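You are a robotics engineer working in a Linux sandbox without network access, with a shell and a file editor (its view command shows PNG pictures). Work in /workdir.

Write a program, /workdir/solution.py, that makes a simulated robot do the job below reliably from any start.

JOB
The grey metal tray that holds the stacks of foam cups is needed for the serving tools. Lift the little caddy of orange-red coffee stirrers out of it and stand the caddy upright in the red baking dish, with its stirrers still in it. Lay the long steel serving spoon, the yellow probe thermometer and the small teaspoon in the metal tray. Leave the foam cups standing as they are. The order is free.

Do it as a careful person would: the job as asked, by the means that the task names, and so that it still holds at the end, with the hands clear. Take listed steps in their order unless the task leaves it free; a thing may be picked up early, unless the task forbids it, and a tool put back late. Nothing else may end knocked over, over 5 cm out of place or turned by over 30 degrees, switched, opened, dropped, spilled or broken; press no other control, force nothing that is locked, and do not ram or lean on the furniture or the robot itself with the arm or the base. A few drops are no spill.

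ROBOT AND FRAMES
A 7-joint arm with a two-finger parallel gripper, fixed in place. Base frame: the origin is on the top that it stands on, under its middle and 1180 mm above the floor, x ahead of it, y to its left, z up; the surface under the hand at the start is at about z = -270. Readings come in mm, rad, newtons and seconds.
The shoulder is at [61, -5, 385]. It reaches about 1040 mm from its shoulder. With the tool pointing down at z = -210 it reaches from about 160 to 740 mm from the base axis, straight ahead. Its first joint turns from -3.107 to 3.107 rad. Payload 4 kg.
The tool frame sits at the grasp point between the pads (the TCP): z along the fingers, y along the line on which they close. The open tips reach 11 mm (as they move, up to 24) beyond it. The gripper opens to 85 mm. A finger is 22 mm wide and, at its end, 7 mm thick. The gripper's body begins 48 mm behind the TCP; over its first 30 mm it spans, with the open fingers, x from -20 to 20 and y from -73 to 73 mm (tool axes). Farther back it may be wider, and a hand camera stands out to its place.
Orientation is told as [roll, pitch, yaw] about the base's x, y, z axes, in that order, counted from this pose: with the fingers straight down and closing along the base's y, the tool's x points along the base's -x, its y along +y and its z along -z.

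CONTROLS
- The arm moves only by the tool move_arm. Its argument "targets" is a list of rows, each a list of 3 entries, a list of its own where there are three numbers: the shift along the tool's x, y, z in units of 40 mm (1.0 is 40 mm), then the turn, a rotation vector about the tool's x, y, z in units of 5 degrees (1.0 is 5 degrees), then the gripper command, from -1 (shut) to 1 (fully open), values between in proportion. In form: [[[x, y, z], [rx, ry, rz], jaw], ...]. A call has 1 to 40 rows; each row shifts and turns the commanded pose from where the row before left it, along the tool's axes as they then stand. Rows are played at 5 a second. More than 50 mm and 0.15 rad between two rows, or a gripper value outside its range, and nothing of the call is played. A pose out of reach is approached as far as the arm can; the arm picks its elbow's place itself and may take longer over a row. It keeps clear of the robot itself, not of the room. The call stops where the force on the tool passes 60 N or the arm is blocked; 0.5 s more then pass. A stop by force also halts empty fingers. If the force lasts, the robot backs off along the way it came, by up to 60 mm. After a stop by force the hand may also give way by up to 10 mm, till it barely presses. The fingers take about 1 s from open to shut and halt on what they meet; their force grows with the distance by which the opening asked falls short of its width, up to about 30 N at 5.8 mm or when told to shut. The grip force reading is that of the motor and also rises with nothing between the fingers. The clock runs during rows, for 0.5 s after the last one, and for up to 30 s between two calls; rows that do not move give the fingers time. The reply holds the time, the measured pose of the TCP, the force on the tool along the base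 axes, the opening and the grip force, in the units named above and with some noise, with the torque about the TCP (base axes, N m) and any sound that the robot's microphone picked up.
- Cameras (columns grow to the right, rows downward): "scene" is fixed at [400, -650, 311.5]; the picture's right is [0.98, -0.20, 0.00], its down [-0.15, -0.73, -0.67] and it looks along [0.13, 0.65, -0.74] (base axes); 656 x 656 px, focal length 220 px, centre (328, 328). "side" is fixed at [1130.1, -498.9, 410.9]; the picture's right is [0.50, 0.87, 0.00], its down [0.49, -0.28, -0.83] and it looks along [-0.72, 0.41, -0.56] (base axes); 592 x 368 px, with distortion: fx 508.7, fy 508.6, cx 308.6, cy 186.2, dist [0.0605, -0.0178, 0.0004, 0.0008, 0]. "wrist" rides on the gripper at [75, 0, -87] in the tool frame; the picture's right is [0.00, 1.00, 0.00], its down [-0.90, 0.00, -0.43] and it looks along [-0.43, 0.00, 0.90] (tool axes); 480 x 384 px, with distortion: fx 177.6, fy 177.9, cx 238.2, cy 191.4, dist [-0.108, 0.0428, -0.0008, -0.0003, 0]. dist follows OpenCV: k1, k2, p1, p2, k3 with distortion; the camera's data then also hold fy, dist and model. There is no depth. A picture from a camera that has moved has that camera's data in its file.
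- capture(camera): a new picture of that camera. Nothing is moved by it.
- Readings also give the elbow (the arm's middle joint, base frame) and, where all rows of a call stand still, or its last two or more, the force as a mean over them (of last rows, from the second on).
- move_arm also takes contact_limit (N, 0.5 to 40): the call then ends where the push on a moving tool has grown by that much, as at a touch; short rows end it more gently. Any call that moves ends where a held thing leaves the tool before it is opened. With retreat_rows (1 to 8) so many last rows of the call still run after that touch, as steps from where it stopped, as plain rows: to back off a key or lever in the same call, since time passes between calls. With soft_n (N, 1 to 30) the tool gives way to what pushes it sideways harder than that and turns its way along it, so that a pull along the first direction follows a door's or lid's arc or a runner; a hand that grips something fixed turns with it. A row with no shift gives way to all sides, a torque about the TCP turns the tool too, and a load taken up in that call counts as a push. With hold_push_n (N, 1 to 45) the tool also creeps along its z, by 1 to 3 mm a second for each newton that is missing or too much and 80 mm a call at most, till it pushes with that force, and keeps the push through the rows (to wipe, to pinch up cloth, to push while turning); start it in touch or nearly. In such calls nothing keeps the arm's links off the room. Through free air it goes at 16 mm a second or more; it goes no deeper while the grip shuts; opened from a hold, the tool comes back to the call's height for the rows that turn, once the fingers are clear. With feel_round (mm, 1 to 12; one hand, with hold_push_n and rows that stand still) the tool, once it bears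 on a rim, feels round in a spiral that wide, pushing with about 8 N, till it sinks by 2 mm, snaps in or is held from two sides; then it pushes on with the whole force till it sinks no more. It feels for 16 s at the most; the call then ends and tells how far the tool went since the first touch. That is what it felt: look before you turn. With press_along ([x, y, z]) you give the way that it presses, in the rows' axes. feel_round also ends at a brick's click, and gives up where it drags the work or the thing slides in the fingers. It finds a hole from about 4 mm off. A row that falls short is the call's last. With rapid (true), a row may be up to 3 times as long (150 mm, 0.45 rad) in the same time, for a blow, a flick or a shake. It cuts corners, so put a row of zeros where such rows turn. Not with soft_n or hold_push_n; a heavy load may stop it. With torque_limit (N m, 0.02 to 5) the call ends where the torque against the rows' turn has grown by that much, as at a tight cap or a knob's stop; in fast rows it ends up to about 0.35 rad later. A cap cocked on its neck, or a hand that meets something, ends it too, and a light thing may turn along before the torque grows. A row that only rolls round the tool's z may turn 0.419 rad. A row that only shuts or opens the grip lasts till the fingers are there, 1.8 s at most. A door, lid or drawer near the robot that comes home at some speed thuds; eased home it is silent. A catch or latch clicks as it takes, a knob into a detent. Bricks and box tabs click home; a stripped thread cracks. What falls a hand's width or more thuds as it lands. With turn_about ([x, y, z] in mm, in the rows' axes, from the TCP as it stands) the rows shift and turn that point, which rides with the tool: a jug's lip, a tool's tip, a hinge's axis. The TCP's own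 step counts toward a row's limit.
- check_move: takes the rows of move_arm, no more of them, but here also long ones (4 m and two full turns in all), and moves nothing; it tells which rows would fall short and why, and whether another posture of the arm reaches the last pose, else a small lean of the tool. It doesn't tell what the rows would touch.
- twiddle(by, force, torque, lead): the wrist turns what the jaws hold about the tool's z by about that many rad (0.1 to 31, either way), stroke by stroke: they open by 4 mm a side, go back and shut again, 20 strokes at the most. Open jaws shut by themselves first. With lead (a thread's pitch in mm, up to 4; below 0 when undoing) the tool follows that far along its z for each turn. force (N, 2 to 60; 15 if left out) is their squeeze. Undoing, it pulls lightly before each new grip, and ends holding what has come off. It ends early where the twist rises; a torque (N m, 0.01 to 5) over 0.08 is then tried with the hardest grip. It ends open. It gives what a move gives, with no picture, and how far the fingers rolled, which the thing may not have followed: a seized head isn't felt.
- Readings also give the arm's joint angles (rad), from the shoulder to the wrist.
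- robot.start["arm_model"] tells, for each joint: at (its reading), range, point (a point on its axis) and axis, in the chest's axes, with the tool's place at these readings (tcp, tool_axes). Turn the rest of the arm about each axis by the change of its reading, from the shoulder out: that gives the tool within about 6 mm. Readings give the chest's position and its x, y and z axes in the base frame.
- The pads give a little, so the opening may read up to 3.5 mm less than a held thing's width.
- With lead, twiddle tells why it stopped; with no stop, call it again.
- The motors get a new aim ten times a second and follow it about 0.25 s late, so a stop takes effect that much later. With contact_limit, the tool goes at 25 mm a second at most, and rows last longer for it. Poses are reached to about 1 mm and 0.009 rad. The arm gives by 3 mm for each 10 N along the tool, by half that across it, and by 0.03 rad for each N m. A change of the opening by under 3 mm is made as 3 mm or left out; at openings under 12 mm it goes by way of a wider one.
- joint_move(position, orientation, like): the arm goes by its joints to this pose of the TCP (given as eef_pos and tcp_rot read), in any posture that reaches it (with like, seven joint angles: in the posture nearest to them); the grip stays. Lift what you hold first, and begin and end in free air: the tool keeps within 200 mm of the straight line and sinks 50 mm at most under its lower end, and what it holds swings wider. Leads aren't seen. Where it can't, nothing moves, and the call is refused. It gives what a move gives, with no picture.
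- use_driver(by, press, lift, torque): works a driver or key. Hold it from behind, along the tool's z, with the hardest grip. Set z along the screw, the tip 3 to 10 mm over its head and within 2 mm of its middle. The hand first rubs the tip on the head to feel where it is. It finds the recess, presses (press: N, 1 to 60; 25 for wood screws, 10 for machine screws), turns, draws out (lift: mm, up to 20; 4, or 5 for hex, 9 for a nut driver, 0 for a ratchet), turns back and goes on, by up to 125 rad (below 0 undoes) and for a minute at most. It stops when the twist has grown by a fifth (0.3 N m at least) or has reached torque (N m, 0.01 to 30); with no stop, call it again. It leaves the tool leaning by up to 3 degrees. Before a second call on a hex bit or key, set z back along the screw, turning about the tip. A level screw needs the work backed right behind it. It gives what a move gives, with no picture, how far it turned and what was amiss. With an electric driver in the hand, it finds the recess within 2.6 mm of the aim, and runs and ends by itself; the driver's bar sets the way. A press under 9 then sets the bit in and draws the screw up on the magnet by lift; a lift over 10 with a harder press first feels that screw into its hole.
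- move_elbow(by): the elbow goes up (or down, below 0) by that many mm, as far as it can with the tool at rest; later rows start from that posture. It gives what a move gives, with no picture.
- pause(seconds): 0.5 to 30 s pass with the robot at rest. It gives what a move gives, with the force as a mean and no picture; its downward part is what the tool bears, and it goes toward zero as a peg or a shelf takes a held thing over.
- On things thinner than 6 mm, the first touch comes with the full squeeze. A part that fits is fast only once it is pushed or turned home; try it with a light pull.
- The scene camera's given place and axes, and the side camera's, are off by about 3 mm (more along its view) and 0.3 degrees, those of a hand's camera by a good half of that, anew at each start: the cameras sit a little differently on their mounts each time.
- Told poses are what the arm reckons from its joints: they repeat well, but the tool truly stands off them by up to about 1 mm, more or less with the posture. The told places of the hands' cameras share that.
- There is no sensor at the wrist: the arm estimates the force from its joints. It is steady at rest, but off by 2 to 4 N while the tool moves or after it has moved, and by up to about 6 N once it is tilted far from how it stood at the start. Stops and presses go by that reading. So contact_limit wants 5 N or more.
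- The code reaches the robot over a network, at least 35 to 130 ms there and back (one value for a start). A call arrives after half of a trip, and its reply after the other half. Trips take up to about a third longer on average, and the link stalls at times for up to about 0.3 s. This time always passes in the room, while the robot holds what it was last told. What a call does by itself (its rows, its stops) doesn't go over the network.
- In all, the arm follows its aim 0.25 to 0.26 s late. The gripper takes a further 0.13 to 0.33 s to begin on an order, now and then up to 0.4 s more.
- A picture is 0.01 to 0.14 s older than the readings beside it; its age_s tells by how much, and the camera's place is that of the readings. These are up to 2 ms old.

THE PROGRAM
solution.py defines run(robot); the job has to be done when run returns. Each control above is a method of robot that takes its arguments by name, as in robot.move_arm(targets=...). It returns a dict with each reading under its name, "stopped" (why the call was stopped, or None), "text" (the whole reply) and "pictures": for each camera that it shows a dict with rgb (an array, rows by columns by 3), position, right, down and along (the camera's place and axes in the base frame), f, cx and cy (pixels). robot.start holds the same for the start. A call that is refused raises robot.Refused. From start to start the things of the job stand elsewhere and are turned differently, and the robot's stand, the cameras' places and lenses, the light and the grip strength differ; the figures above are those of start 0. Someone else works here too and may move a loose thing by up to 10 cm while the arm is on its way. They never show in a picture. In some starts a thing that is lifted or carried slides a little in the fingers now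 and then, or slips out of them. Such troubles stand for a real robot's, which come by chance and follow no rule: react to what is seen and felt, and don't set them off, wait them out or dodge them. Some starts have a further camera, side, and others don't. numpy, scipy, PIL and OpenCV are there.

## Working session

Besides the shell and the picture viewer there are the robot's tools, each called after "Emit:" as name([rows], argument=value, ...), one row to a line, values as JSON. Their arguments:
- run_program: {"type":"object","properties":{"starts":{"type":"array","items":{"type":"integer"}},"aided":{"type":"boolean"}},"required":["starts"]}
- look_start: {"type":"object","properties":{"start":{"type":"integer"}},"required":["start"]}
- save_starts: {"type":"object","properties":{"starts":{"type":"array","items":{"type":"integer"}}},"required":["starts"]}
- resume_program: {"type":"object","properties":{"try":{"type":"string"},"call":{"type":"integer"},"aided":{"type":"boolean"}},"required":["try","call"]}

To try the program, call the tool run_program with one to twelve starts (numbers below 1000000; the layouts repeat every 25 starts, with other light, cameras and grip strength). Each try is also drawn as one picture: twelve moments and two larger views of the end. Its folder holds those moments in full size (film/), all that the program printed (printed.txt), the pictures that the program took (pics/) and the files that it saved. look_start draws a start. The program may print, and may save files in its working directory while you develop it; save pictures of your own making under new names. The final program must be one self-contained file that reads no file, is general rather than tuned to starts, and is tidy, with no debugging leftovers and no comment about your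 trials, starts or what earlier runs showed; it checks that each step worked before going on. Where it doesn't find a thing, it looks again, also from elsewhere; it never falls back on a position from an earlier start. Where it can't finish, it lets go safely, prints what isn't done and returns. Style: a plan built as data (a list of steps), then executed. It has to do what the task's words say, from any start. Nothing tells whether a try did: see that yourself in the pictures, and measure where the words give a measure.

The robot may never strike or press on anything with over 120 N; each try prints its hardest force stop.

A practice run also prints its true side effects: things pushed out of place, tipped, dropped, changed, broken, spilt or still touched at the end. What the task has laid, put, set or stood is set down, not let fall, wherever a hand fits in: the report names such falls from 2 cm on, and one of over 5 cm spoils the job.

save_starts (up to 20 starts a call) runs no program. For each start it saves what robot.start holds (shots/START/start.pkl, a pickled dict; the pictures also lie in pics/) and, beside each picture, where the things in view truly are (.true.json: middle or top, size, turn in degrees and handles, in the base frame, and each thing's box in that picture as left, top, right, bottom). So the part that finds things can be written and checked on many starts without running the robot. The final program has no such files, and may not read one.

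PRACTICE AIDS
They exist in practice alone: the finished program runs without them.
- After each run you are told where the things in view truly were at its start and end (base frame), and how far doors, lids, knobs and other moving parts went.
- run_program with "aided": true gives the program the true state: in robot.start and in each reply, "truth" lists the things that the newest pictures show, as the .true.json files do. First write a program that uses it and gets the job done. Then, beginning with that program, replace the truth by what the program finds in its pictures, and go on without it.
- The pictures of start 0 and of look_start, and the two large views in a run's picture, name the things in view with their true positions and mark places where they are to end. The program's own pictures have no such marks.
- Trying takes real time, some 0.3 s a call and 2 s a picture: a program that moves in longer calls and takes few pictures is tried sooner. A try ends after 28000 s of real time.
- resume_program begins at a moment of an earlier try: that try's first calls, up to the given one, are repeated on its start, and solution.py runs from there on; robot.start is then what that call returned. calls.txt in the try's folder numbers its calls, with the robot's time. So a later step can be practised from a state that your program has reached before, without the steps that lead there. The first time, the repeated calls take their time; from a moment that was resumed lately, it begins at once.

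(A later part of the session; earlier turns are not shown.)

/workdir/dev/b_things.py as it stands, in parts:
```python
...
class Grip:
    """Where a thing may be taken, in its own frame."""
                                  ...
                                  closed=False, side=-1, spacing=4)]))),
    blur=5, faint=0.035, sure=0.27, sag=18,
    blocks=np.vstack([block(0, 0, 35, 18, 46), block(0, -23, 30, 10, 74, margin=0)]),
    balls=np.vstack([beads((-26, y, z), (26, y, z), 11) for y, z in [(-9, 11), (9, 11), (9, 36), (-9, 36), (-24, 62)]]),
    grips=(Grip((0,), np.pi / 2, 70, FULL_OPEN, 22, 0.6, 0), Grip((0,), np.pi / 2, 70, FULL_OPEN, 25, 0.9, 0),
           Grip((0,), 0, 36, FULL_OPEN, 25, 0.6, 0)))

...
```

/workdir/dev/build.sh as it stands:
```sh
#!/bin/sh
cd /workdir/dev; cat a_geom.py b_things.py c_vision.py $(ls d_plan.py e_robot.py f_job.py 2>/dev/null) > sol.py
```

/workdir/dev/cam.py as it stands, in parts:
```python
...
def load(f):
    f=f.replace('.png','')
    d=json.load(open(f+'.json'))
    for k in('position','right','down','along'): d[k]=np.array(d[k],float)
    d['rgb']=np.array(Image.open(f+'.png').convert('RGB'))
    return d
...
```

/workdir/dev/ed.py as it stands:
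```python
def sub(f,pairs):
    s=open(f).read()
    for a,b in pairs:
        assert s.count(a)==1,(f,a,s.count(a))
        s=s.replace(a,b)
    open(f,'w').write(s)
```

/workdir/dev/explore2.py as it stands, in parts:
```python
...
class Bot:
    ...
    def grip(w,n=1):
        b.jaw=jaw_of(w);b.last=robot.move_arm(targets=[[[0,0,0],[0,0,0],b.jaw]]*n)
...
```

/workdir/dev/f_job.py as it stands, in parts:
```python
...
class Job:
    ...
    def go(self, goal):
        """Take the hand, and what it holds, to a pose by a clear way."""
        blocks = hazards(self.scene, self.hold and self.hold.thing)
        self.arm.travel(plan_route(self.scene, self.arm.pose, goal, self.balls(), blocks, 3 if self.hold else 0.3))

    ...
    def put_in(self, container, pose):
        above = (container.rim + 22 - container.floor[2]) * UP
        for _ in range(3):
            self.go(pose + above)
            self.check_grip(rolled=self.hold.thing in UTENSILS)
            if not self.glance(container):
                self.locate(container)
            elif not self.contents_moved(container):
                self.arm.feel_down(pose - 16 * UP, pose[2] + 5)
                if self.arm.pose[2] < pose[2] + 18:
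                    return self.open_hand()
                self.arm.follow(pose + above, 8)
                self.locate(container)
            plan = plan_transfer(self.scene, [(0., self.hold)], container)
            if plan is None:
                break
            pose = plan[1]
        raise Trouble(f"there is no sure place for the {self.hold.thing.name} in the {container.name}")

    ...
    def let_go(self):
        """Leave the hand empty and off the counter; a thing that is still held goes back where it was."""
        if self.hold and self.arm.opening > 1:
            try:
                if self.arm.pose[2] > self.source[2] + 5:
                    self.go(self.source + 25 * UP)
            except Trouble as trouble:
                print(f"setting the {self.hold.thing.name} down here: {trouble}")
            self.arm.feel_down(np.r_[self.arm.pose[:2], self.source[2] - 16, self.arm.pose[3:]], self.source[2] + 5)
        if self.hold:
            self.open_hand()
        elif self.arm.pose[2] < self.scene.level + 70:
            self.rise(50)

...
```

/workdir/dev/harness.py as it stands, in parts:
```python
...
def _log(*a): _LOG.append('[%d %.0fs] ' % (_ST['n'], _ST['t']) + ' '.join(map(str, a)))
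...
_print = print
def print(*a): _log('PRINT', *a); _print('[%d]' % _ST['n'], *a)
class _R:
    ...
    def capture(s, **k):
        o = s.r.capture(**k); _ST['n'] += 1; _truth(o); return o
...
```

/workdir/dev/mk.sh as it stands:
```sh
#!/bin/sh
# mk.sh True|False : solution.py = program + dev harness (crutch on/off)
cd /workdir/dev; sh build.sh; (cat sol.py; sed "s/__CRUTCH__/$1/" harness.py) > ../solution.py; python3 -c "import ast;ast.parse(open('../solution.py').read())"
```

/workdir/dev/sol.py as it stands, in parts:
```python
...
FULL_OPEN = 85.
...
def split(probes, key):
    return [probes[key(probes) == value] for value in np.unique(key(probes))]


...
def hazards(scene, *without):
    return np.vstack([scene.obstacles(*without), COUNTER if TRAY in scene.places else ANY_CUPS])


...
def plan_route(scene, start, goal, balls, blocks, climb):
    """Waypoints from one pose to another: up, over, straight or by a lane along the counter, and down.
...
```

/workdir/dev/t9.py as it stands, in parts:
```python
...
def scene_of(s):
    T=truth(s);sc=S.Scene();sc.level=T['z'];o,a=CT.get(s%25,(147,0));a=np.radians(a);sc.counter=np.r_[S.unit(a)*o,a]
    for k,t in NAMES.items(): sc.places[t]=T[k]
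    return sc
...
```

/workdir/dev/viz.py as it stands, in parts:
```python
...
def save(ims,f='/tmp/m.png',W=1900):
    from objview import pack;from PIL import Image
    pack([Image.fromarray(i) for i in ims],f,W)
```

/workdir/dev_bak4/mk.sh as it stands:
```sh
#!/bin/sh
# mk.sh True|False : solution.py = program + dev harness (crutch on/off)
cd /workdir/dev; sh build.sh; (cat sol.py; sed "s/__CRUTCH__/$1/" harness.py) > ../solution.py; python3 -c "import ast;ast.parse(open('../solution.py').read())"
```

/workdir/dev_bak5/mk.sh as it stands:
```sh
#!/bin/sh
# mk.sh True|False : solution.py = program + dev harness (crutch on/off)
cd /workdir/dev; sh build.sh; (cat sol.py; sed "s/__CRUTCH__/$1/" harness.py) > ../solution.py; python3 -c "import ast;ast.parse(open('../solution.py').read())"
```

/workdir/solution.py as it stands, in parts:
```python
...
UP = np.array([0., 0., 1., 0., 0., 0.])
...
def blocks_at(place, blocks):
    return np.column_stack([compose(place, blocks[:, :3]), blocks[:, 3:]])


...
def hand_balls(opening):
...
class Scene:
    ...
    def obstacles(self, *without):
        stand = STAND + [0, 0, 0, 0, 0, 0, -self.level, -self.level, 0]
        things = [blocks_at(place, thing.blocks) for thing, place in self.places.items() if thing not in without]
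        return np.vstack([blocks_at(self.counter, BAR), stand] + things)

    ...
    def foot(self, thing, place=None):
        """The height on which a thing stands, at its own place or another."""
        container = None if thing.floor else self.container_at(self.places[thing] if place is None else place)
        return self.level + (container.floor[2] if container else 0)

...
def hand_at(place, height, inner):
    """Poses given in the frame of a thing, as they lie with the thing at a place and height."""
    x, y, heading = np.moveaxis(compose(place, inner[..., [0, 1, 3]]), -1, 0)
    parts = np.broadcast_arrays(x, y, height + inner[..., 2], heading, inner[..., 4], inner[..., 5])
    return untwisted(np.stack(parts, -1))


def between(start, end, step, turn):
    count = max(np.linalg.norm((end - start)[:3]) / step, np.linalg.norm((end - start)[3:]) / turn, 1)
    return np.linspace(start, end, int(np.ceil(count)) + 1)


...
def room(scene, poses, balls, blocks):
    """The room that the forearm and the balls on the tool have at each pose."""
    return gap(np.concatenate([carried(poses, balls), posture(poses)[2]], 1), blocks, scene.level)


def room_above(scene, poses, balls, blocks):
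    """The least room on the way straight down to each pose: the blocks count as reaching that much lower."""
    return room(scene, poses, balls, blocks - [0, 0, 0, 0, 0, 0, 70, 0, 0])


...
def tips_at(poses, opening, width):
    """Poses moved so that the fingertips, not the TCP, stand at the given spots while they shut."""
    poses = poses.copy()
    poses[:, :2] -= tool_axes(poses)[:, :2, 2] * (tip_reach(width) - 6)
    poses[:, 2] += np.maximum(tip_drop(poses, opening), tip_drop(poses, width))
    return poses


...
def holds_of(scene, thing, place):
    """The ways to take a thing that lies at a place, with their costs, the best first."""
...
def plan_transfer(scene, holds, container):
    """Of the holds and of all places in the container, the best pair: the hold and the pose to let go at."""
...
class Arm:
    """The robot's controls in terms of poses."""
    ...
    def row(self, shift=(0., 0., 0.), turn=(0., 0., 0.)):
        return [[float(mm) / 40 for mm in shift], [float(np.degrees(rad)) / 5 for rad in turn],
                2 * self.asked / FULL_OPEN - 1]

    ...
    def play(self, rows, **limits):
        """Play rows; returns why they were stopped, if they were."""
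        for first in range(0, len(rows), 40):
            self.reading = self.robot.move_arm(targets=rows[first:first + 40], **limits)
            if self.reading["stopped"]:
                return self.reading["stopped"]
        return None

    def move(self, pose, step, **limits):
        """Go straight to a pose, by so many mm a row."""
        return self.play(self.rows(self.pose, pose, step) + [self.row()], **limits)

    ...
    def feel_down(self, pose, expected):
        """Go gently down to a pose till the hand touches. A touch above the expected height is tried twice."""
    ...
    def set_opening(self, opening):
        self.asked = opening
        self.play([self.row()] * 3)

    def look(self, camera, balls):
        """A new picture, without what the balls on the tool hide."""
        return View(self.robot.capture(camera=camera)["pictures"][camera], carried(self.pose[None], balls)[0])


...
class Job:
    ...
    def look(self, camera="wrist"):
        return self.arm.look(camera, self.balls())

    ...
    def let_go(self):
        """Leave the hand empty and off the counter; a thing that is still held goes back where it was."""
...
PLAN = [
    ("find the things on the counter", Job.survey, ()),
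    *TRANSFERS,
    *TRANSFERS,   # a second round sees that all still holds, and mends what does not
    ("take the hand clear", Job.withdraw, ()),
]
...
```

View /workdir/runs/043_start1121/film.png

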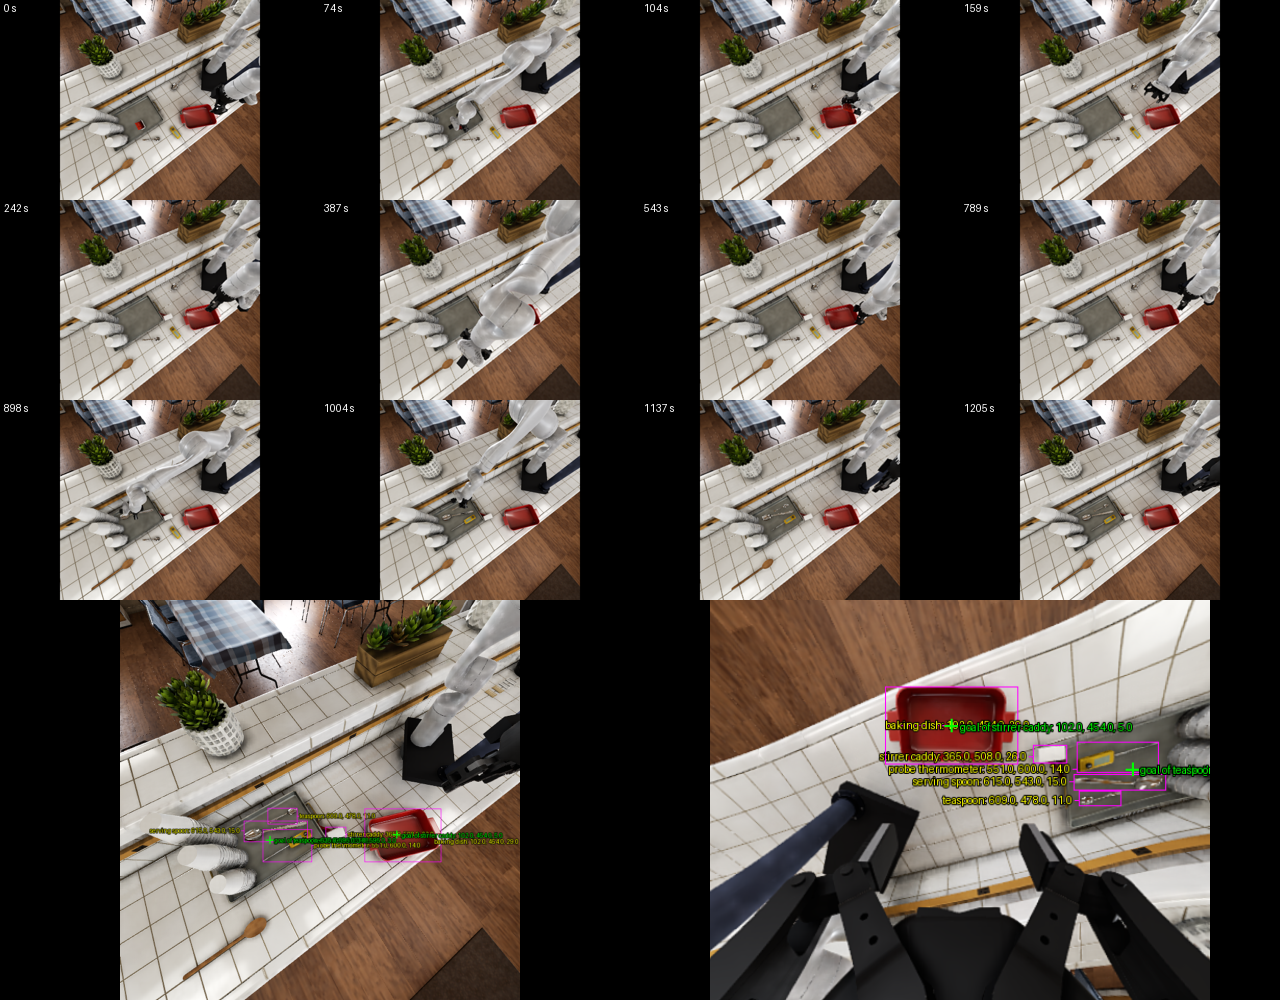

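```bash
cd /workdir; rm -f /tmp/m.png; python3 - <<'E'
from PIL import Image, ImageDraw
import json,numpy as np
names=[34,38,40,44,57,66,69,77,81,89,99,102]
W=Image.new('RGB',(480*4,384*3))
for i,n in enumerate(names):
    im=Image.open(f'runs/043_start1121/pics/{n:03d}_wrist.png').convert('RGB')
    ImageDraw.Draw(im).text((5,5),str(n),fill=(0,255,255))
    W.paste(im,(480*(i%4),384*(i//4)))
    j=json.load(open(f'runs/043_start1121/pics/{n:03d}_wrist.json'))
    print(n,np.round(j['position']),np.round(j['along'],2),np.round(j['right'],2))
W.save('/tmp/m.png')
E
```

```text
34 [552. 600. 275.] [-0.11 -0.27 -0.96] [ 0.93 -0.37 -0.  ]
38 [591. 648. 214.] [-0.11 -0.1  -0.99] [ 0.7  -0.71 -0.  ]
40 [590. 648. 214.] [-0.11 -0.1  -0.99] [ 0.7  -0.71 -0.  ]
44 [589. 647. 148.] [-0.1  -0.1  -0.99] [ 0.7  -0.72  0.  ]
57 [127. 493. 221.] [-0.02 -0.14 -0.99] [ 0.99 -0.14 -0.  ]
66 [124. 474. 279.] [-0.06 -0.42 -0.9 ] [ 0.99 -0.13  0.  ]
69 [128. 494. 225.] [-0.02 -0.14 -0.99] [ 0.99 -0.13  0.  ]
77 [126. 474. 279.] [-0.06 -0.42 -0.9 ] [ 0.99 -0.14 -0.  ]
81 [128. 494. 225.] [-0.02 -0.14 -0.99] [ 0.99 -0.14 -0.  ]
89 [125. 474. 279.] [-0.06 -0.43 -0.9 ] [ 0.99 -0.14  0.  ]
99 [303. 511. 279.] [-0.19 -0.38 -0.9 ] [ 0.9  -0.43 -0.  ]
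102 [262. 426. 319.] [-0.06 -0.13 -0.99] [ 0.9  -0.43  0.  ]
```

View /tmp/m.png

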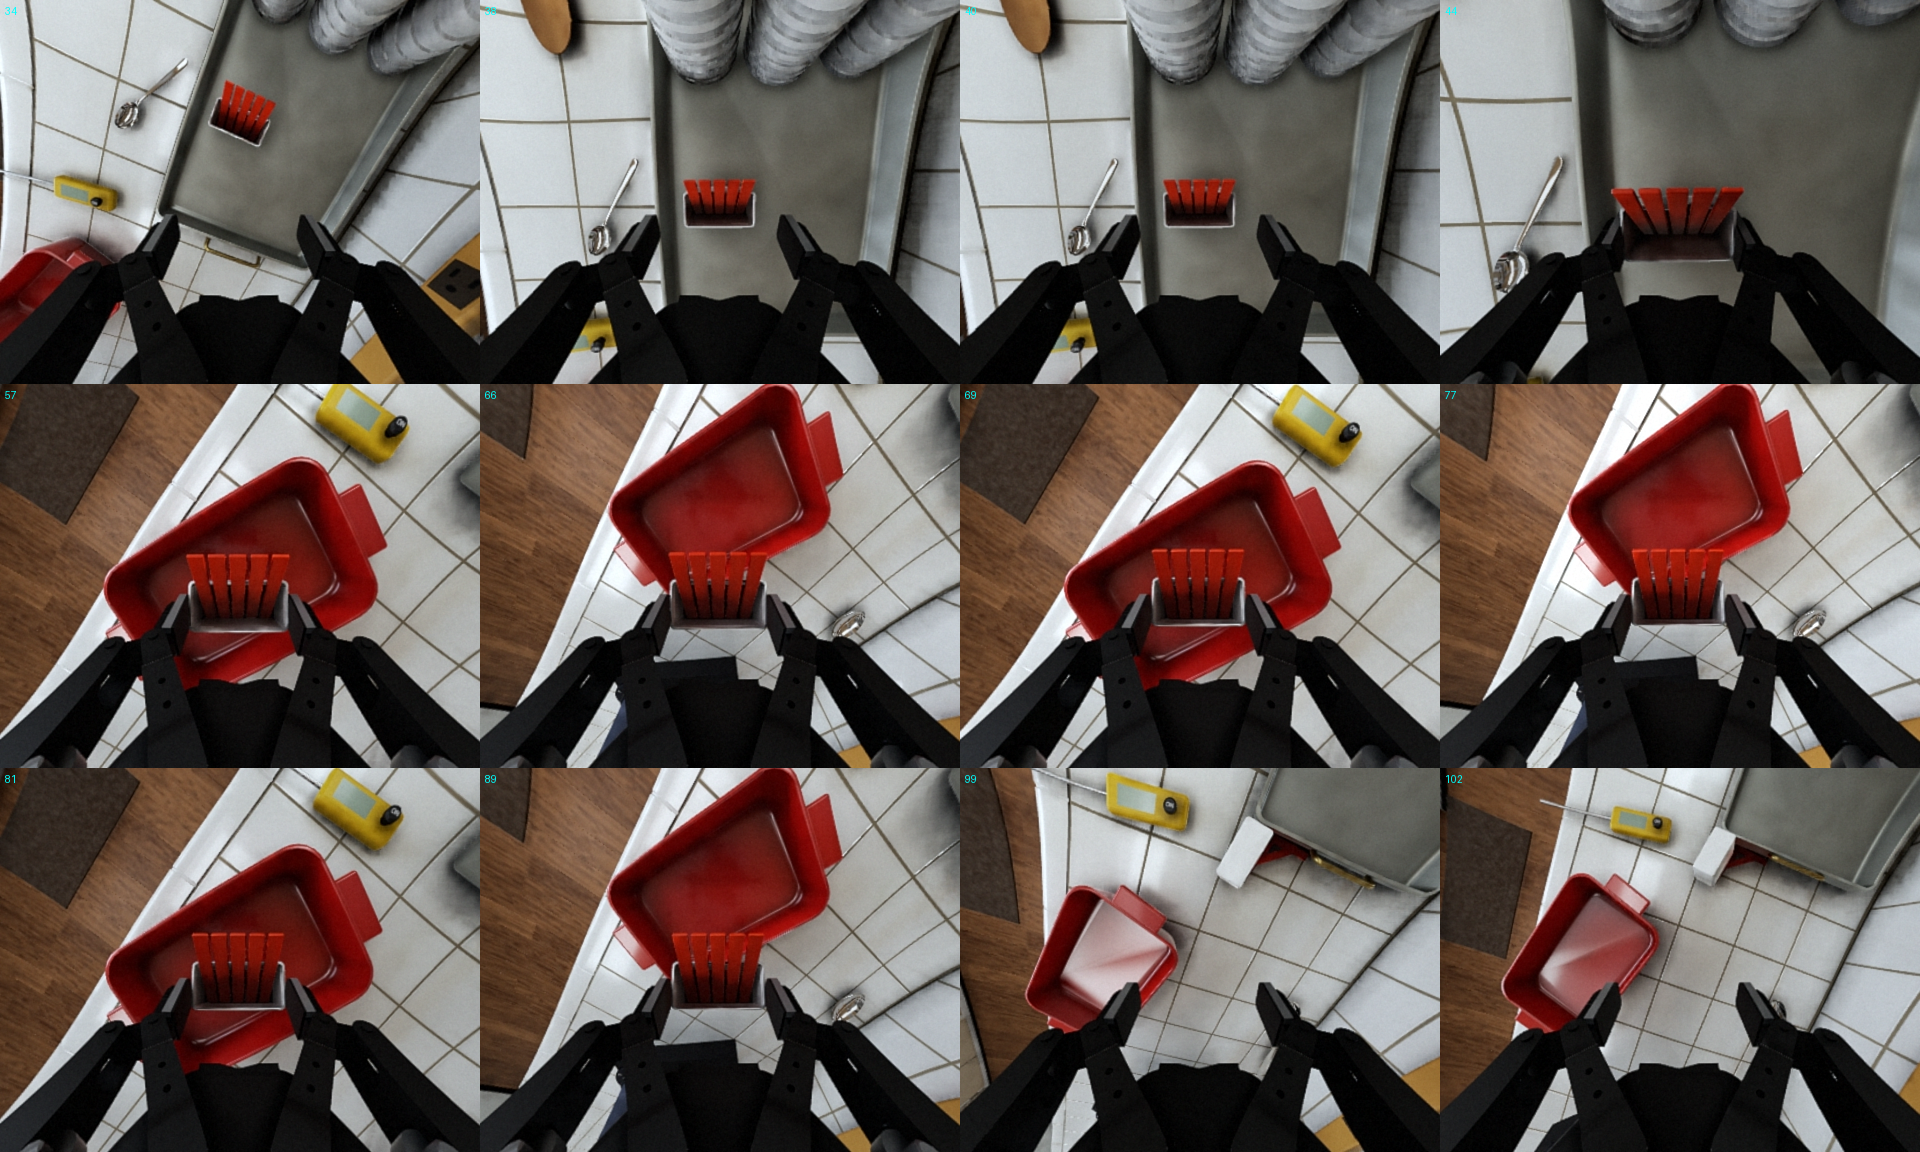

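```bash
cd /workdir; cp final_v4.py solution.py; cat >> solution.py <<'E'

def run(robot):
    arm = Arm(robot); arm.asked = 0
    def tell(what):
        r = robot.capture(camera="wrist")
        c = [t for t in r.get("truth", []) if 'caddy' in str(t.get('name'))]
        print(what, np.round(arm.pose, 2), 'open', arm.opening, 'F', arm.reading['contact_force'], [{k: v for k, v in t.items() if k != 'box'} for t in c][:1])
    arm.play([arm.row()])
    pose = arm.pose - 75 * UP
    tell('above')
    arm.feel_down(pose - 16 * UP, pose[2] + 5)
    print('stopped over the plan by', arm.pose[2] - pose[2])
    tell('touch')
    arm.set_opening(84); tell('open')
    arm.move(arm.pose + 12 * UP, 4); arm.move(arm.pose + 60 * UP, 15); tell('up')
E
cp solution.py dev/probe3_full.py
```

```text
(no output)
```

Emit:
resume_program(try="043_start1121", call=41, aided=true)

```text
start 1121: the program ran to its end; ended at 100 s after 10 calls; force stops 0; side effects: none; picture: runs/045_start1121/film.png
truly, at the start (base frame, mm): stirrer caddy middle [560.0, 616.0, 27.0], turned 135.0 degrees; dish top [123.0, 451.0, 5.0], turned 22.0 degrees; serving spoon middle [309.0, 121.0, 11.0], turned 61.0 degrees; galvanised cup tray top [635.0, 595.0, 3.0], turned 135.0 degrees; probe thermometer middle [237.0, 652.0, 10.0], turned -39.0 degrees; teaspoon middle [458.0, 704.0, 7.0], turned -164.0 degrees; baking dish middle [123.0, 451.0, 29.0], turned 22.0 degrees; probe thermometer on button middle [307.0, 596.0, 28.0], slid to -0.0 (shut 0.0, open 4.0)
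truly, at the end (base frame, mm): stirrer caddy middle [120.0, 444.0, 28.0], turned 172.0 degrees; dish top [123.0, 451.0, 5.0], turned 22.0 degrees; serving spoon middle [309.0, 121.0, 11.0], turned 61.0 degrees; galvanised cup tray top [635.0, 595.0, 3.0], turned 135.0 degrees; probe thermometer middle [237.0, 652.0, 10.0], turned -39.0 degrees; teaspoon middle [458.0, 704.0, 7.0], turned -164.0 degrees; coffee stirrer middle [121.0, 452.0, 43.0], turned 172.0 degrees; coffee stirrer middle [133.0, 450.0, 43.0], turned 172.0 degrees; coffee stirrer middle [109.0, 454.0, 43.0], turned 172.0 degrees; coffee stirrer middle [145.0, 449.0, 43.0], turned 172.0 degrees; coffee stirrer middle [97.0, 455.0, 43.0], turned 172.0 degrees; baking dish middle [123.0, 451.0, 29.0], turned 22.0 degrees; probe thermometer on button middle [307.0, 596.0, 28.0], slid to -0.0 (shut 0.0, open 4.0)
truly, parts that move: probe thermometer on button slides from 0 (shut) to 4 (open) mm: -0 at the start, -0 to -0 on the way, -0 at the end
above [1.209e+02 4.485e+02 1.142e+02 1.430e+00 3.000e-01 0.000e+00] open 70.0 F [-1.0, 0.4, 3.2] [{'name': 'stirrer caddy', 'centre': [121.0, 450.0, 83.0], 'size': [70.0, 36.0, 45.0], 'yaw': 172.0, 'tilt': 11, 'foot_top_z': [57.0, 108.0]}]
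stopped over the plan by 23.099999999999994
touch [1.204e+02 4.484e+02 6.230e+01 1.430e+00 3.000e-01 0.000e+00] open 70.0 F [-1.3, -0.8, 2.6] [{'name': 'stirrer caddy', 'centre': [121.0, 450.0, 31.0], 'size': [70.0, 36.0, 45.0], 'yaw': 172.0, 'tilt': 11, 'foot_top_z': [5.0, 56.0]}]
open [1.205e+02 4.485e+02 6.230e+01 1.430e+00 3.000e-01 0.000e+00] open 84.0 F [-1.3, -0.5, 2.1] [{'name': 'stirrer caddy', 'centre': [120.0, 444.0, 28.0], 'size': [70.0, 36.0, 45.0], 'yaw': 172.0, 'tilt': 0, 'foot_top_z': [5.0, 50.0]}]
up [1.206e+02 4.484e+02 1.339e+02 1.430e+00 3.000e-01 0.000e+00] open 84.0 F [-0.8, 0.0, -0.3] [{'name': 'stirrer caddy', 'centre': [120.0, 444.0, 28.0], 'size': [70.0, 36.0, 45.0], 'yaw': 172.0, 'tilt': 0, 'foot_top_z': [5.0, 50.0]}]
```

```bash
cd /workdir; cp final_v4.py solution.py; ls -d runs/04[5-9]*; ls runs/045*/pics | grep png
```

```text
runs/045_start1121
054_wrist.png
058_wrist.png
060_wrist.png
064_wrist.png
```

```bash
cd /workdir/dev; cmp ../solution.py ../final_v4.py && cat > t17.py <<'E'
# room for deeper caddy grips
from t9 import *
G=S.Grip;q=np.pi/2
for s in (0,21,14):
    sc=scene_of(s);th=S.CADDY;p=sc.places[th]
    for tips in (22,18,14,10,6):
        g=G((0,),q,70,85.,tips,.6,0);line=f'{s} tips {tips}:'
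        for flip in (0,1):
          for lean in (-.3,0,.3,.5):
            inner=S.tips_at(np.array([[0,0,tips,q+np.pi*flip,lean,0.]]),85.,70);pose=S.hand_at(p,sc.foot(th),inner)
            b=S.hand_balls(85.)
            line+=' f%d l%.1f (%.1f %.0f)'%(flip,lean,S.room_above(sc,pose,b,sc.obstacles(th))[0],min(S.room(sc,pose,bb,S.blocks_at(p,th.blocks[1:]))[0] for bb in (b,S.hand_balls(70))))
        print(line)
    h=S.plan_transfer(sc,S.holds_of(sc,th,p),S.DISH)[0];print('  chosen',np.round(h.inner,2),h.grip.tips)
E
python3 t17.py
```

```text
0 tips 22: f0 l-0.3 (4.5 6) f0 l0.0 (4.1 -2) f0 l0.3 (4.5 -8) f0 l0.5 (-22.7 -9) f1 l-0.3 (-7.6 -8) f1 l0.0 (4.1 -2) f1 l0.3 (4.5 6) f1 l0.5 (4.6 6)
0 tips 18: f0 l-0.3 (3.1 6) f0 l0.0 (3.0 -3) f0 l0.3 (3.1 -10) f0 l0.5 (-25.2 -10) f1 l-0.3 (-7.6 -10) f1 l0.0 (3.0 -3) f1 l0.3 (3.1 6) f1 l0.5 (3.1 6)
0 tips 14: f0 l-0.3 (3.0 6) f0 l0.0 (2.9 -3) f0 l0.3 (3.0 -10) f0 l0.5 (-27.3 -10) f1 l-0.3 (-7.6 -10) f1 l0.0 (2.9 -3) f1 l0.3 (3.0 6) f1 l0.5 (3.0 6)
0 tips 10: f0 l-0.3 (2.8 6) f0 l0.0 (2.8 -3) f0 l0.3 (2.8 -10) f0 l0.5 (-29.1 -11) f1 l-0.3 (-7.6 -10) f1 l0.0 (2.8 -3) f1 l0.3 (2.8 6) f1 l0.5 (2.8 6)
0 tips 6: f0 l-0.3 (2.5 6) f0 l0.0 (2.5 -4) f0 l0.3 (2.5 -12) f0 l0.5 (-30.5 -15) f1 l-0.3 (-7.6 -12) f1 l0.0 (2.5 -4) f1 l0.3 (2.5 6) f1 l0.5 (2.5 6)
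  chosen [-0.   -1.03 39.36  4.71 -0.1   0.  ] 22
21 tips 22: f0 l-0.3 (4.6 6) f0 l0.0 (4.2 -2) f0 l0.3 (4.6 -8) f0 l0.5 (-23.0 -9) f1 l-0.3 (-8.4 -8) f1 l0.0 (4.2 -2) f1 l0.3 (4.6 6) f1 l0.5 (4.7 6)
21 tips 18: f0 l-0.3 (3.2 6) f0 l0.0 (3.1 -3) f0 l0.3 (3.2 -10) f0 l0.5 (-25.4 -10) f1 l-0.3 (-8.4 -10) f1 l0.0 (3.1 -3) f1 l0.3 (3.2 6) f1 l0.5 (3.2 6)
21 tips 14: f0 l-0.3 (3.1 6) f0 l0.0 (3.1 -3) f0 l0.3 (3.1 -10) f0 l0.5 (-27.6 -10) f1 l-0.3 (-8.4 -10) f1 l0.0 (3.1 -3) f1 l0.3 (3.1 6) f1 l0.5 (3.1 6)
21 tips 10: f0 l-0.3 (2.9 6) f0 l0.0 (2.9 -3) f0 l0.3 (2.9 -10) f0 l0.5 (-29.4 -11) f1 l-0.3 (-8.4 -10) f1 l0.0 (2.9 -3) f1 l0.3 (2.9 6) f1 l0.5 (2.9 6)
21 tips 6: f0 l-0.3 (2.6 6) f0 l0.0 (2.6 -4) f0 l0.3 (2.6 -12) f0 l0.5 (-30.8 -15) f1 l-0.3 (-8.4 -12) f1 l0.0 (2.6 -4) f1 l0.3 (2.6 6) f1 l0.5 (2.6 6)
  chosen [ 0.    3.06 40.86  4.71  0.3   0.  ] 22
14 tips 22: f0 l-0.3 (4.2 6) f0 l0.0 (3.7 -2) f0 l0.3 (4.2 -8) f0 l0.5 (-22.5 -9) f1 l-0.3 (-8.1 -8) f1 l0.0 (3.7 -2) f1 l0.3 (4.2 6) f1 l0.5 (-1.8 6)
14 tips 18: f0 l-0.3 (2.7 6) f0 l0.0 (2.6 -3) f0 l0.3 (2.7 -10) f0 l0.5 (-24.9 -10) f1 l-0.3 (-8.1 -10) f1 l0.0 (2.6 -3) f1 l0.3 (2.7 6) f1 l0.5 (-2.1 6)
14 tips 14: f0 l-0.3 (2.6 6) f0 l0.0 (2.6 -3) f0 l0.3 (2.6 -10) f0 l0.5 (-27.1 -10) f1 l-0.3 (-8.1 -10) f1 l0.0 (2.6 -3) f1 l0.3 (2.6 6) f1 l0.5 (-2.4 6)
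14 tips 10: f0 l-0.3 (2.4 6) f0 l0.0 (2.4 -3) f0 l0.3 (2.4 -10) f0 l0.5 (-28.9 -11) f1 l-0.3 (-8.1 -10) f1 l0.0 (2.4 -3) f1 l0.3 (2.4 6) f1 l0.5 (-2.7 6)
14 tips 6: f0 l-0.3 (2.1 6) f0 l0.0 (2.1 -4) f0 l0.3 (2.1 -12) f0 l0.5 (-30.2 -15) f1 l-0.3 (-8.1 -12) f1 l0.0 (2.1 -4) f1 l0.3 (2.1 6) f1 l0.5 (-3.0 6)
  chosen [ 0.    1.03 39.36  1.57 -0.1   0.  ] 22
```

```bash
cd /workdir; grep -l "caddy" runs/*/printed.txt | wc -l; grep -H "caddy: " runs/*/printed.txt runs/*/log.txt 2>/dev/null | grep -v "does not show" | sed 's/; the commanded.*//' | cut -c1-150 | sort | uniq -c | head -30; cat dev/hang.py | head -30; sed -n 1,60p dev/harness.py
```

```text
14
      1 runs/008_start32/log.txt:[24 70s] PRINT stirrer caddy: the arm fell short of a pose
      1 runs/008_start32/printed.txt:[24] stirrer caddy: the arm fell short of a pose
      1 runs/008_start39/log.txt:[33 101s] PRINT stirrer caddy: the arm fell short of a pose
      1 runs/008_start39/printed.txt:[33] stirrer caddy: the arm fell short of a pose
      1 runs/010_start39/log.txt:[110 207s] PRINT stirrer caddy: the fingers did not come down beside the stirrer caddy
      1 runs/010_start39/log.txt:[55 106s] PRINT stirrer caddy: the fingers did not come down beside the stirrer caddy
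      1 runs/010_start39/log.txt:[63 117s] PRINT stirrer caddy: the fingers did not come down beside the stirrer caddy
      1 runs/010_start39/log.txt:[77 143s] PRINT stirrer caddy: the fingers did not come down beside the stirrer caddy
      1 runs/010_start39/log.txt:[96 180s] PRINT stirrer caddy: the fingers did not come down beside the stirrer caddy
      1 runs/010_start39/printed.txt:[110] stirrer caddy: the fingers did not come down beside the stirrer caddy
      1 runs/010_start39/printed.txt:[55] stirrer caddy: the fingers did not come down beside the stirrer caddy
      1 runs/010_start39/printed.txt:[63] stirrer caddy: the fingers did not come down beside the stirrer caddy
      1 runs/010_start39/printed.txt:[77] stirrer caddy: the fingers did not come down beside the stirrer caddy
      1 runs/010_start39/printed.txt:[96] stirrer caddy: the fingers did not come down beside the stirrer caddy
      1 runs/038_start159/log.txt:[268 437s] PRINT stirrer caddy: the stirrer caddy has slid in the fingers
      1 runs/038_start257/log.txt:[111 192s] PRINT stirrer caddy: the stirrer caddy has slid in the fingers
      1 runs/038_start257/log.txt:[78 143s] PRINT stirrer caddy: the stirrer caddy has slid in the fingers
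      1 runs/038_start701/log.txt:[106 195s] PRINT stirrer caddy: the hand has no room to bring the stirrer caddy into the baking dish
      1 runs/038_start701/log.txt:[107 195s] PRINT stirrer caddy: the hand has no room to bring the stirrer caddy into the baking dish
      1 runs/038_start701/log.txt:[108 195s] PRINT stirrer caddy: the hand has no room to bring the stirrer caddy into the baking dish
      1 runs/038_start701/log.txt:[109 195s] PRINT stirrer caddy: the hand has no room to bring the stirrer caddy into the baking dish
      1 runs/038_start701/log.txt:[110 195s] PRINT stirrer caddy: the hand has no room to bring the stirrer caddy into the baking dish
      1 runs/038_start701/log.txt:[111 195s] PRINT stirrer caddy: the hand has no room to bring the stirrer caddy into the baking dish
      1 runs/038_start701/log.txt:[112 195s] PRINT stirrer caddy: the hand has no room to bring the stirrer caddy into the baking dish
      1 runs/038_start701/log.txt:[113 195s] PRINT stirrer caddy: the hand has no room to bring the stirrer caddy into the baking dish
      1 runs/038_start701/log.txt:[114 195s] PRINT stirrer caddy: the hand has no room to bring the stirrer caddy into the baking dish
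      1 runs/038_start701/log.txt:[115 195s] PRINT stirrer caddy: the hand has no room to bring the stirrer caddy into the baking dish
      1 runs/038_start701/log.txt:[116 195s] PRINT stirrer caddy: the hand has no room to bring the stirrer caddy into the baking dish
      1 runs/038_start701/log.txt:[117 195s] PRINT stirrer caddy: the hand has no room to bring the stirrer caddy into the baking dish
      1 runs/038_start701/log.txt:[118 195s] PRINT stirrer caddy: the hand has no room to bring the stirrer caddy into the baking dish
import pickle,sys,cv2,numpy as np
sys.path.insert(0,'/workdir/dev'); import sol as S
rec=pickle.load(open('/workdir/runs/036_start866/rec.pkl','rb'))
t=[]
for k in (0,7,18,36,55,14,54,35,45):
    r=rec[k]; col=[]
    for s in r['shots']:
        im=np.ascontiguousarray(np.asarray(s['pic']['rgb'])[:300,140:340,::-1]); cv2.putText(im,'%d t%d'%(k,s['truth']['tilt']),(4,20),0,.6,(255,255,0),2); col.append(im)
    t.append(np.vstack(col))
cv2.imwrite('/tmp/m.png',np.hstack(t))


# ======================= DEV HARNESS =======================
import pickle, time, traceback
CRUTCH = __CRUTCH__
_N = {'stirrer caddy': CADDY, 'galvanised cup tray': TRAY, 'dish': DISH, 'serving spoon': SERVING_SPOON,
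      'probe thermometer': THERMOMETER, 'teaspoon': TEASPOON}
_T, _TZ, _REC, _EV, _ST = {}, {}, [], [], {'n': 0, 't': 0}
def _truth(r):
    t = r.get('truth')
    if isinstance(t, dict): t = t.get('things', [])
    for x in t or []:
        if x['name'] in _N:
            c = x.get('centre', x.get('top'))
            _T[_N[x['name']]] = np.array([c[0], c[1], np.radians(x['yaw'])]); _TZ[_N[x['name']]] = (c[2], x.get('tilt', 0))
def _err(th, p):
    if th not in _T: return None
    t = _T[th]; m = np.pi if th is DISH else 2 * np.pi
    return np.r_[relative(t, p[:2]), np.degrees((p[2] - t[2] + m / 2) % m - m / 2)]
def _f(v, n=0): return 'None' if v is None else '(' + ' '.join('%.*f' % (n, x) for x in v) + ')'
def _p(p): return _f(p[:3]) + _f(p[3:], 2)
def _log(*a): _LOG.append('[%d %.0fs] ' % (_ST['n'], _ST['t']) + ' '.join(map(str, a)))
_LOG = []
_print = print
def print(*a): _log('PRINT', *a); _print('[%d]' % _ST['n'], *a)
class _R:
    def __init__(s, r): s.r = r; s.start = r.start; s.Refused = r.Refused; _truth(r.start)
    def _do(s, tag, o):
        _ST['n'] += 1; _ST['t'] = o['t']; _truth(o)
        a = _J[0].arm; old = a.reading; a.reading = o
        _log(tag, _p(a.pose), 'w', o['opening'], 'F', _f(o['contact_force']), 'q', _f(o['joint angles'], 1), o['stopped'] or '', '|' + o['text'][o['text'].find('sound'):][:80] if 'sound' in o['text'] else '')
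        a.reading = old
        return o
    def move_arm(s, **k): return s._do('move %d %s' % (len(k['targets']), k.get('contact_limit', '')), s.r.move_arm(**k))
    def joint_move(s, **k):
        q = np.array(_J[0].arm.reading['joint angles'])
        try: o = s.r.joint_move(**k)
        except s.Refused as e: _log('REFUSED', _f(k['position']), _f(k['like'], 1), str(e)[:150]); raise
        d = np.abs(np.array(o['joint angles']) - q).max(); off = np.abs(np.array(o['joint angles']) - k['like']).max()
        return s._do('hop %.2f%s%s' % (d, ' BIG' if d > 1 else '', ' OFF' if off > .3 else ''), o)
    def capture(s, **k):
        o = s.r.capture(**k); _ST['n'] += 1; _truth(o); return o
_J = []
_look = Arm.look
def look(self, camera, balls):
    v = _look(self, camera, balls); v.n = _ST['n']; h = _J[0].hold
    _REC.append(dict(n=v.n, cam=camera, pose=self.pose, opening=self.opening, truth={t.name: p for t, p in _T.items()}, tz={t.name: p for t, p in _TZ.items()},
                     balls=balls, hold=h and (h.thing.name, h.inner)))
    return v
Arm.look = look
def _snap(sc): return dict(level=sc.level, counter=sc.counter, places={t.name: p for t, p in sc.places.items()})
_find, _fit = Scene.find, Scene.fit
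def _wrap(name):
    f = getattr(Scene, name)
    def g(self, thing, views, *more):
        _EV.append(dict(op='confirm' if name == 'still_there' else name, thing=thing.name, views=[v.n for v in views], **_snap(self)))
        before = self.places.get(thing); t0 = time.process_time(); _ST['best'] = None
        r = f(self, thing, views, *more)
        best = _ST['best'] if name == 'still_there' or thing not in self.places else (self.places[thing], r); e = None if best is None else _err(thing, best[0])
        bad = ''
```

```bash
cd /workdir; sed -n 60,120p dev/harness.py | cut -c1-220; cat > dev/t18.py <<'E'
# true hang of the caddy in the fingers, from all harness runs
import pickle,glob,sys,numpy as np
sys.path.insert(0,'/workdir/dev'); import sol as S
for f in sorted(glob.glob('/workdir/runs/%s_start*/rec.pkl'%sys.argv[1])):
    try: d=pickle.load(open(f,'rb'))
    except Exception as e: continue
    rec=d['rec'] if isinstance(d,dict) and 'rec' in d else d[0] if isinstance(d,tuple) else d
    out=[]
    for r in rec:
        if isinstance(r,dict) and r.get('hold') and r['hold'][0]=='stirrer caddy' and r['cam']=='wrist' and 'stirrer caddy' in r.get('tz',{}):
            z,t=r['tz']['stirrer caddy']; out.append((round(r['pose'][2]-r['hold'][1][2]+23.5-z),t))
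    if out and max(o[0] for o in out)-min(o[0] for o in out)>3: print(f.split('/')[-2],len(out),' '.join('%d/%d'%o for o in out))
E
python3 dev/t18.py '0*' | cut -c1-260
```

```text
        bad = ''
        if thing in _T:
            if name == 'still_there':
                d = _err(thing, before); really = np.hypot(*d[:2]) + abs(np.radians(d[2])) * thing.radius / 2
                if (not r and really < 8) or (r and really > 20): bad = 'BAD'
                if really > 20: bad += ' MOVED'
            elif e is None or r < (2 * thing.faint if name == 'search' else thing.sure) or np.hypot(*e[:2]) > (25 if name == 'search' else 8) or abs(e[2]) > 10: bad = 'BAD'
        _log(name, thing.name, len(views), 'r %.2f' % r, 'score %.2f' % (best[1] if best else -1), 'err', _f(e, 1), 'tz', _TZ.get(thing), '%.1fs' % (time.process_time() - t0), bad)
        if 'BAD' in bad: _ST['bad'] = _ST.get('bad', 0) + 1
        return r
    setattr(Scene, name, g)
for _n in ('search', 'update', 'still_there'): _wrap(_n)
def fit(self, *a, **k):
    r = _fit(self, *a, **k)
    if _ST.get('best') is None or r[1] > _ST['best'][1]: _ST['best'] = r
    return r
Scene.fit = fit
def _trace(cls, name, info):
    f = getattr(cls, name)
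    def g(self, *a, **k):
        _ST['best'] = None
        r = f(self, *a, **k); _log(name, info(self, r, *a)); return r
    setattr(cls, name, g)
_trace(Scene, 'settle_level', lambda s, r, v: '%s level %.1f score %.2f err %s' % (r, s.level, _ST['best'][1], _f(_err(DISH, s.places[DISH]), 1)))
_trace(Scene, 'find_counter', lambda s, r, v: 'offset %.0f yaw %.1f' % (s.counter[:2] @ unit(s.counter[2]), np.degrees(s.counter[2])))
_trace(Scene, 'find_joints', lambda s, r, v: 'offset %.0f yaw %.1f' % (s.counter[:2] @ unit(s.counter[2]), np.degrees(s.counter[2])))
_trace(Scene, 'touched', lambda s, r, v: '%.1f level %.1f' % (r, s.level))
_trace(Scene, 'likeness', lambda s, r, t, a, b: '%s %.2f tz %s' % (t.name, r, _TZ.get(t)))
_trace(Scene, 'sighted', lambda s, r, t, v: '%.1f level %.1f score %.2f' % (r, s.level, _ST['best'][1]))
_trace(Job, 'pick_up', lambda s, r, h: '%s %s' % (h.thing.name, _p(h.inner)))
_init = Job.__init__
def init(self, robot): _J[:] = [self]; _init(self, robot)
Job.__init__ = init
_run = run
def run(robot):
    t0 = time.process_time()
    try: _run(_R(robot))
    except Exception: _print(traceback.format_exc()[-900:])
    _print('bad', _ST.get('bad', 0), 'calls', _ST['n'], 'sim %.0f' % _ST['t'], 'cpu %.0f' % (time.process_time() - t0))
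    open('log.txt', 'w').write('\n'.join(_LOG) + '\n'); pickle.dump((_REC, _EV), open('rec.pkl', 'wb'))
037_start244 3 -5/0 -5/1 1/2
037_start257 3 0/0 0/0 5/1
037_start819 3 5/0 5/0 9/0
038_start153 31 0/0 0/1 0/0 1/0 0/0 1/0 0/0 0/0 0/0 0/0 0/0 6/2 0/0 0/0 1/0 2/0 3/0 4/1 0/0 1/0 0/0 0/0 0/0 1/0 4/1 4/1 -1/0 0/0 1/0 2/0 2/0
038_start159 33 3/0 4/0 1/0 1/0 1/0 2/0 2/0 2/0 3/0 3/0 1/0 2/0 1/0 2/0 1/0 2/0 3/0 4/0 1/0 1/0 1/0 2/0 1/0 2/0 2/0 2/0 1/0 5/2 1/0 1/0 1/0 2/0 2/0
038_start257 35 -1/0 0/0 -1/0 17/2 0/0 0/0 -1/0 4/1 -1/0 -1/1 -2/0 -1/1 -1/0 -1/0 -1/0 -1/0 0/0 1/0 -2/0 -1/0 -1/0 0/1 -1/0 0/0 -1/0 -1/0 -1/0 -1/0 -1/0 -1/0 -1/0 -1/0 -2/0 -2/0 -1/0
038_start866 38 4/0 5/1 4/0 5/0 4/0 4/1 8/2 7/2 5/0 9/1 5/0 5/0 4/0 5/1 6/1 6/2 4/0 4/1 9/2 9/2 4/0 5/0 4/0 12/3 4/0 10/0 5/0 8/0 8/1 4/0 4/0 8/1 9/1 4/0 4/0 4/0 4/1 11/0
039_start146 3 -7/0 -6/0 -3/2
039_start153 3 1/0 1/0 9/5
039_start701 3 4/0 3/0 10/1
039_start866 3 3/0 4/0 7/2
```

```bash
cd /workdir/dev; python3 - <<'E'
from ed import sub
sub('b_things.py',[('''faint=0.035, sure=0.27, sag=18,''','''faint=0.035, sure=0.27, sag=24,'''),
('''    grips=(Grip((0,), np.pi / 2, 70, FULL_OPEN, 22, 0.6, 0), Grip((0,), np.pi / 2, 70, FULL_OPEN, 25, 0.9, 0),
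           Grip((0,), 0, 36, FULL_OPEN, 25, 0.6, 0)))''',
'''    grips=(Grip((0,), np.pi / 2, 70, FULL_OPEN, 14, 0.6, 0), Grip((0,), np.pi / 2, 70, FULL_OPEN, 22, 0.6, 0),
           Grip((0,), np.pi / 2, 70, FULL_OPEN, 25, 0.9, 0), Grip((0,), 0, 36, FULL_OPEN, 25, 0.6, 0)))''')])
sub('f_job.py',[('''                if self.arm.pose[2] < pose[2] + 18:''','''                if self.arm.pose[2] < pose[2] + self.hold.thing.sag + 12:'''),
('''                    self.go(self.source + 25 * UP)''','''                    self.go(self.source + 40 * UP)''')])
E
sh build.sh; cat > t19.py <<'E'
from t9 import *
from multiprocessing import Pool
def one(s):
    sc=scene_of(s);th=S.CADDY;p=sc.places[th]
    h,goal=S.plan_transfer(sc,S.holds_of(sc,th,p),S.DISH)
    pose=S.hand_at(p,sc.foot(th),h.inner)[None]
    st=lambda dz:min(S.room(sc,pose+dz*S.UP,bb,S.blocks_at(p,th.blocks[1:]))[0] for bb in (S.hand_balls(85.),S.hand_balls(70)))
    r=S.plan_route(sc,pose[0]+40*S.UP,goal+75*S.UP,h.balls,S.hazards(sc,th),3)
    return '%d tips %d f%d lean %.1f wall %.1f stirrers %.0f (7 lower: %.0f) dish %.0f z %.0f'%(s,h.grip.tips,h.inner[3]>2,h.inner[4],S.room_above(sc,pose,S.hand_balls(85.),sc.obstacles(th))[0],st(0),st(-7),S.room_above(sc,goal[None],S.hand_balls(84),sc.obstacles(th))[0],r[0][2]-sc.level)
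with Pool(2) as p:
    for l in p.imap(one,range(25)): print(l,flush=True)
E
python3 t19.py
```

```text
0 tips 14 f1 lean -0.0 wall 2.9 stirrers -3 (7 lower: -3) dish 41 z 125
1 tips 14 f1 lean 0.2 wall 2.3 stirrers 6 (7 lower: 6) dish 39 z 125
2 tips 14 f1 lean -0.0 wall 2.6 stirrers -3 (7 lower: -3) dish 29 z 125
3 tips 14 f1 lean -0.0 wall 2.9 stirrers -3 (7 lower: -3) dish 29 z 125
4 tips 14 f1 lean 0.3 wall 3.0 stirrers 6 (7 lower: 6) dish 32 z 125
5 tips 14 f1 lean -0.0 wall 2.9 stirrers -3 (7 lower: -3) dish 29 z 125
6 tips 14 f1 lean -0.0 wall 2.9 stirrers -3 (7 lower: -3) dish 41 z 125
7 tips 14 f1 lean -0.0 wall 2.9 stirrers -3 (7 lower: -3) dish 19 z 125
8 tips 14 f1 lean -0.0 wall 2.9 stirrers -3 (7 lower: -3) dish 19 z 125
9 tips 14 f1 lean -0.0 wall 2.9 stirrers -3 (7 lower: -3) dish 29 z 125
10 tips 14 f1 lean 0.3 wall 3.1 stirrers 6 (7 lower: 6) dish 32 z 160
11 tips 14 f1 lean -0.0 wall 2.9 stirrers -3 (7 lower: -3) dish 41 z 125
12 tips 14 f1 lean -0.0 wall 2.9 stirrers -3 (7 lower: -3) dish 29 z 125
13 tips 14 f0 lean -0.1 wall 3.6 stirrers 2 (7 lower: 2) dish 26 z 125
14 tips 14 f0 lean -0.1 wall 2.6 stirrers 2 (7 lower: 2) dish 39 z 300
15 tips 14 f1 lean -0.0 wall 4.2 stirrers -3 (7 lower: -3) dish 29 z 125
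16 tips 14 f1 lean -0.0 wall 3.1 stirrers -3 (7 lower: -3) dish 29 z 125
17 tips 14 f1 lean -0.0 wall 2.9 stirrers -3 (7 lower: -3) dish 19 z 125
18 tips 14 f1 lean -0.0 wall 2.9 stirrers -3 (7 lower: -3) dish 29 z 125
19 tips 22 f0 lean 0.1 wall 0.4 stirrers -5 (7 lower: -7) dish 22 z 160
20 tips 14 f1 lean -0.0 wall 3.7 stirrers -3 (7 lower: -3) dish 29 z 125
21 tips 14 f1 lean 0.3 wall 3.1 stirrers 6 (7 lower: 6) dish 28 z 125
22 tips 14 f1 lean -0.0 wall 3.5 stirrers -3 (7 lower: -3) dish 41 z 125
23 tips 14 f1 lean -0.0 wall 2.9 stirrers -3 (7 lower: -3) dish 29 z 125
24 tips 14 f0 lean -0.1 wall 2.3 stirrers 2 (7 lower: 2) dish 26 z 125
```

```bash
cd /workdir/dev; cat > t20.py <<'E'
from t9 import *
for sag in (18,24):
  object.__setattr__(S.CADDY,'sag',sag)
  for s in (14,10,19):
    sc=scene_of(s);th=S.CADDY;p=sc.places[th]
    h,goal=S.plan_transfer(sc,S.holds_of(sc,th,p),S.DISH);pose=S.hand_at(p,sc.foot(th),h.inner)
    r=S.plan_route(sc,pose+40*S.UP,goal+75*S.UP,h.balls,S.hazards(sc,th),3)
    path=np.vstack([S.between(a,b,10,.1) for a,b in zip(r[:-1],r[1:-1])])
    print(sag,s,np.round(r[:,:3]-[0,0,sc.level]).astype(int).tolist(),'room %.0f'%S.room(sc,path,h.balls,S.hazards(sc,th)).min())
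E
python3 t20.py
cat > cyc2.py <<'E'

# ======================= DEV: many caddy carries =======================
Job.ATTEMPTS = Job.REPEATS = 40
_put, _count = Job.put_in, Counter()
def print(*a):
    _log('PRINT', *a); _print(*a)
def put_in(self, container, pose):
    th = self.hold.thing; _count[th] += 1
    if _count[th] <= 6:
        self.go(pose + 75 * UP); self.look()
        return self.let_go()
    return _put(self, container, pose)
Job.put_in = put_in
PLAN[:] = [PLAN[0], PLAN[1], PLAN[-1]]
E
sh mk.sh False; cat cyc2.py >> ../solution.py
```

```text
18 14 [[317, -502, 300], [237, -329, 300], [399, 17, 300], [399, 17, 111]] room 17
18 10 [[558, 614, 125], [304, 255, 125], [304, 255, 113]] room 15
18 19 [[288, -296, 160], [552, -296, 160], [552, -25, 160], [383, 111, 160], [383, 111, 119]] room 26
24 14 [[317, -502, 300], [237, -329, 300], [399, 17, 300], [399, 17, 111]] room 17
24 10 [[558, 614, 160], [304, 255, 160], [304, 255, 113]] room 44
24 19 [[288, -296, 160], [552, -296, 160], [552, -25, 160], [383, 111, 160], [383, 111, 119]] room 26
```

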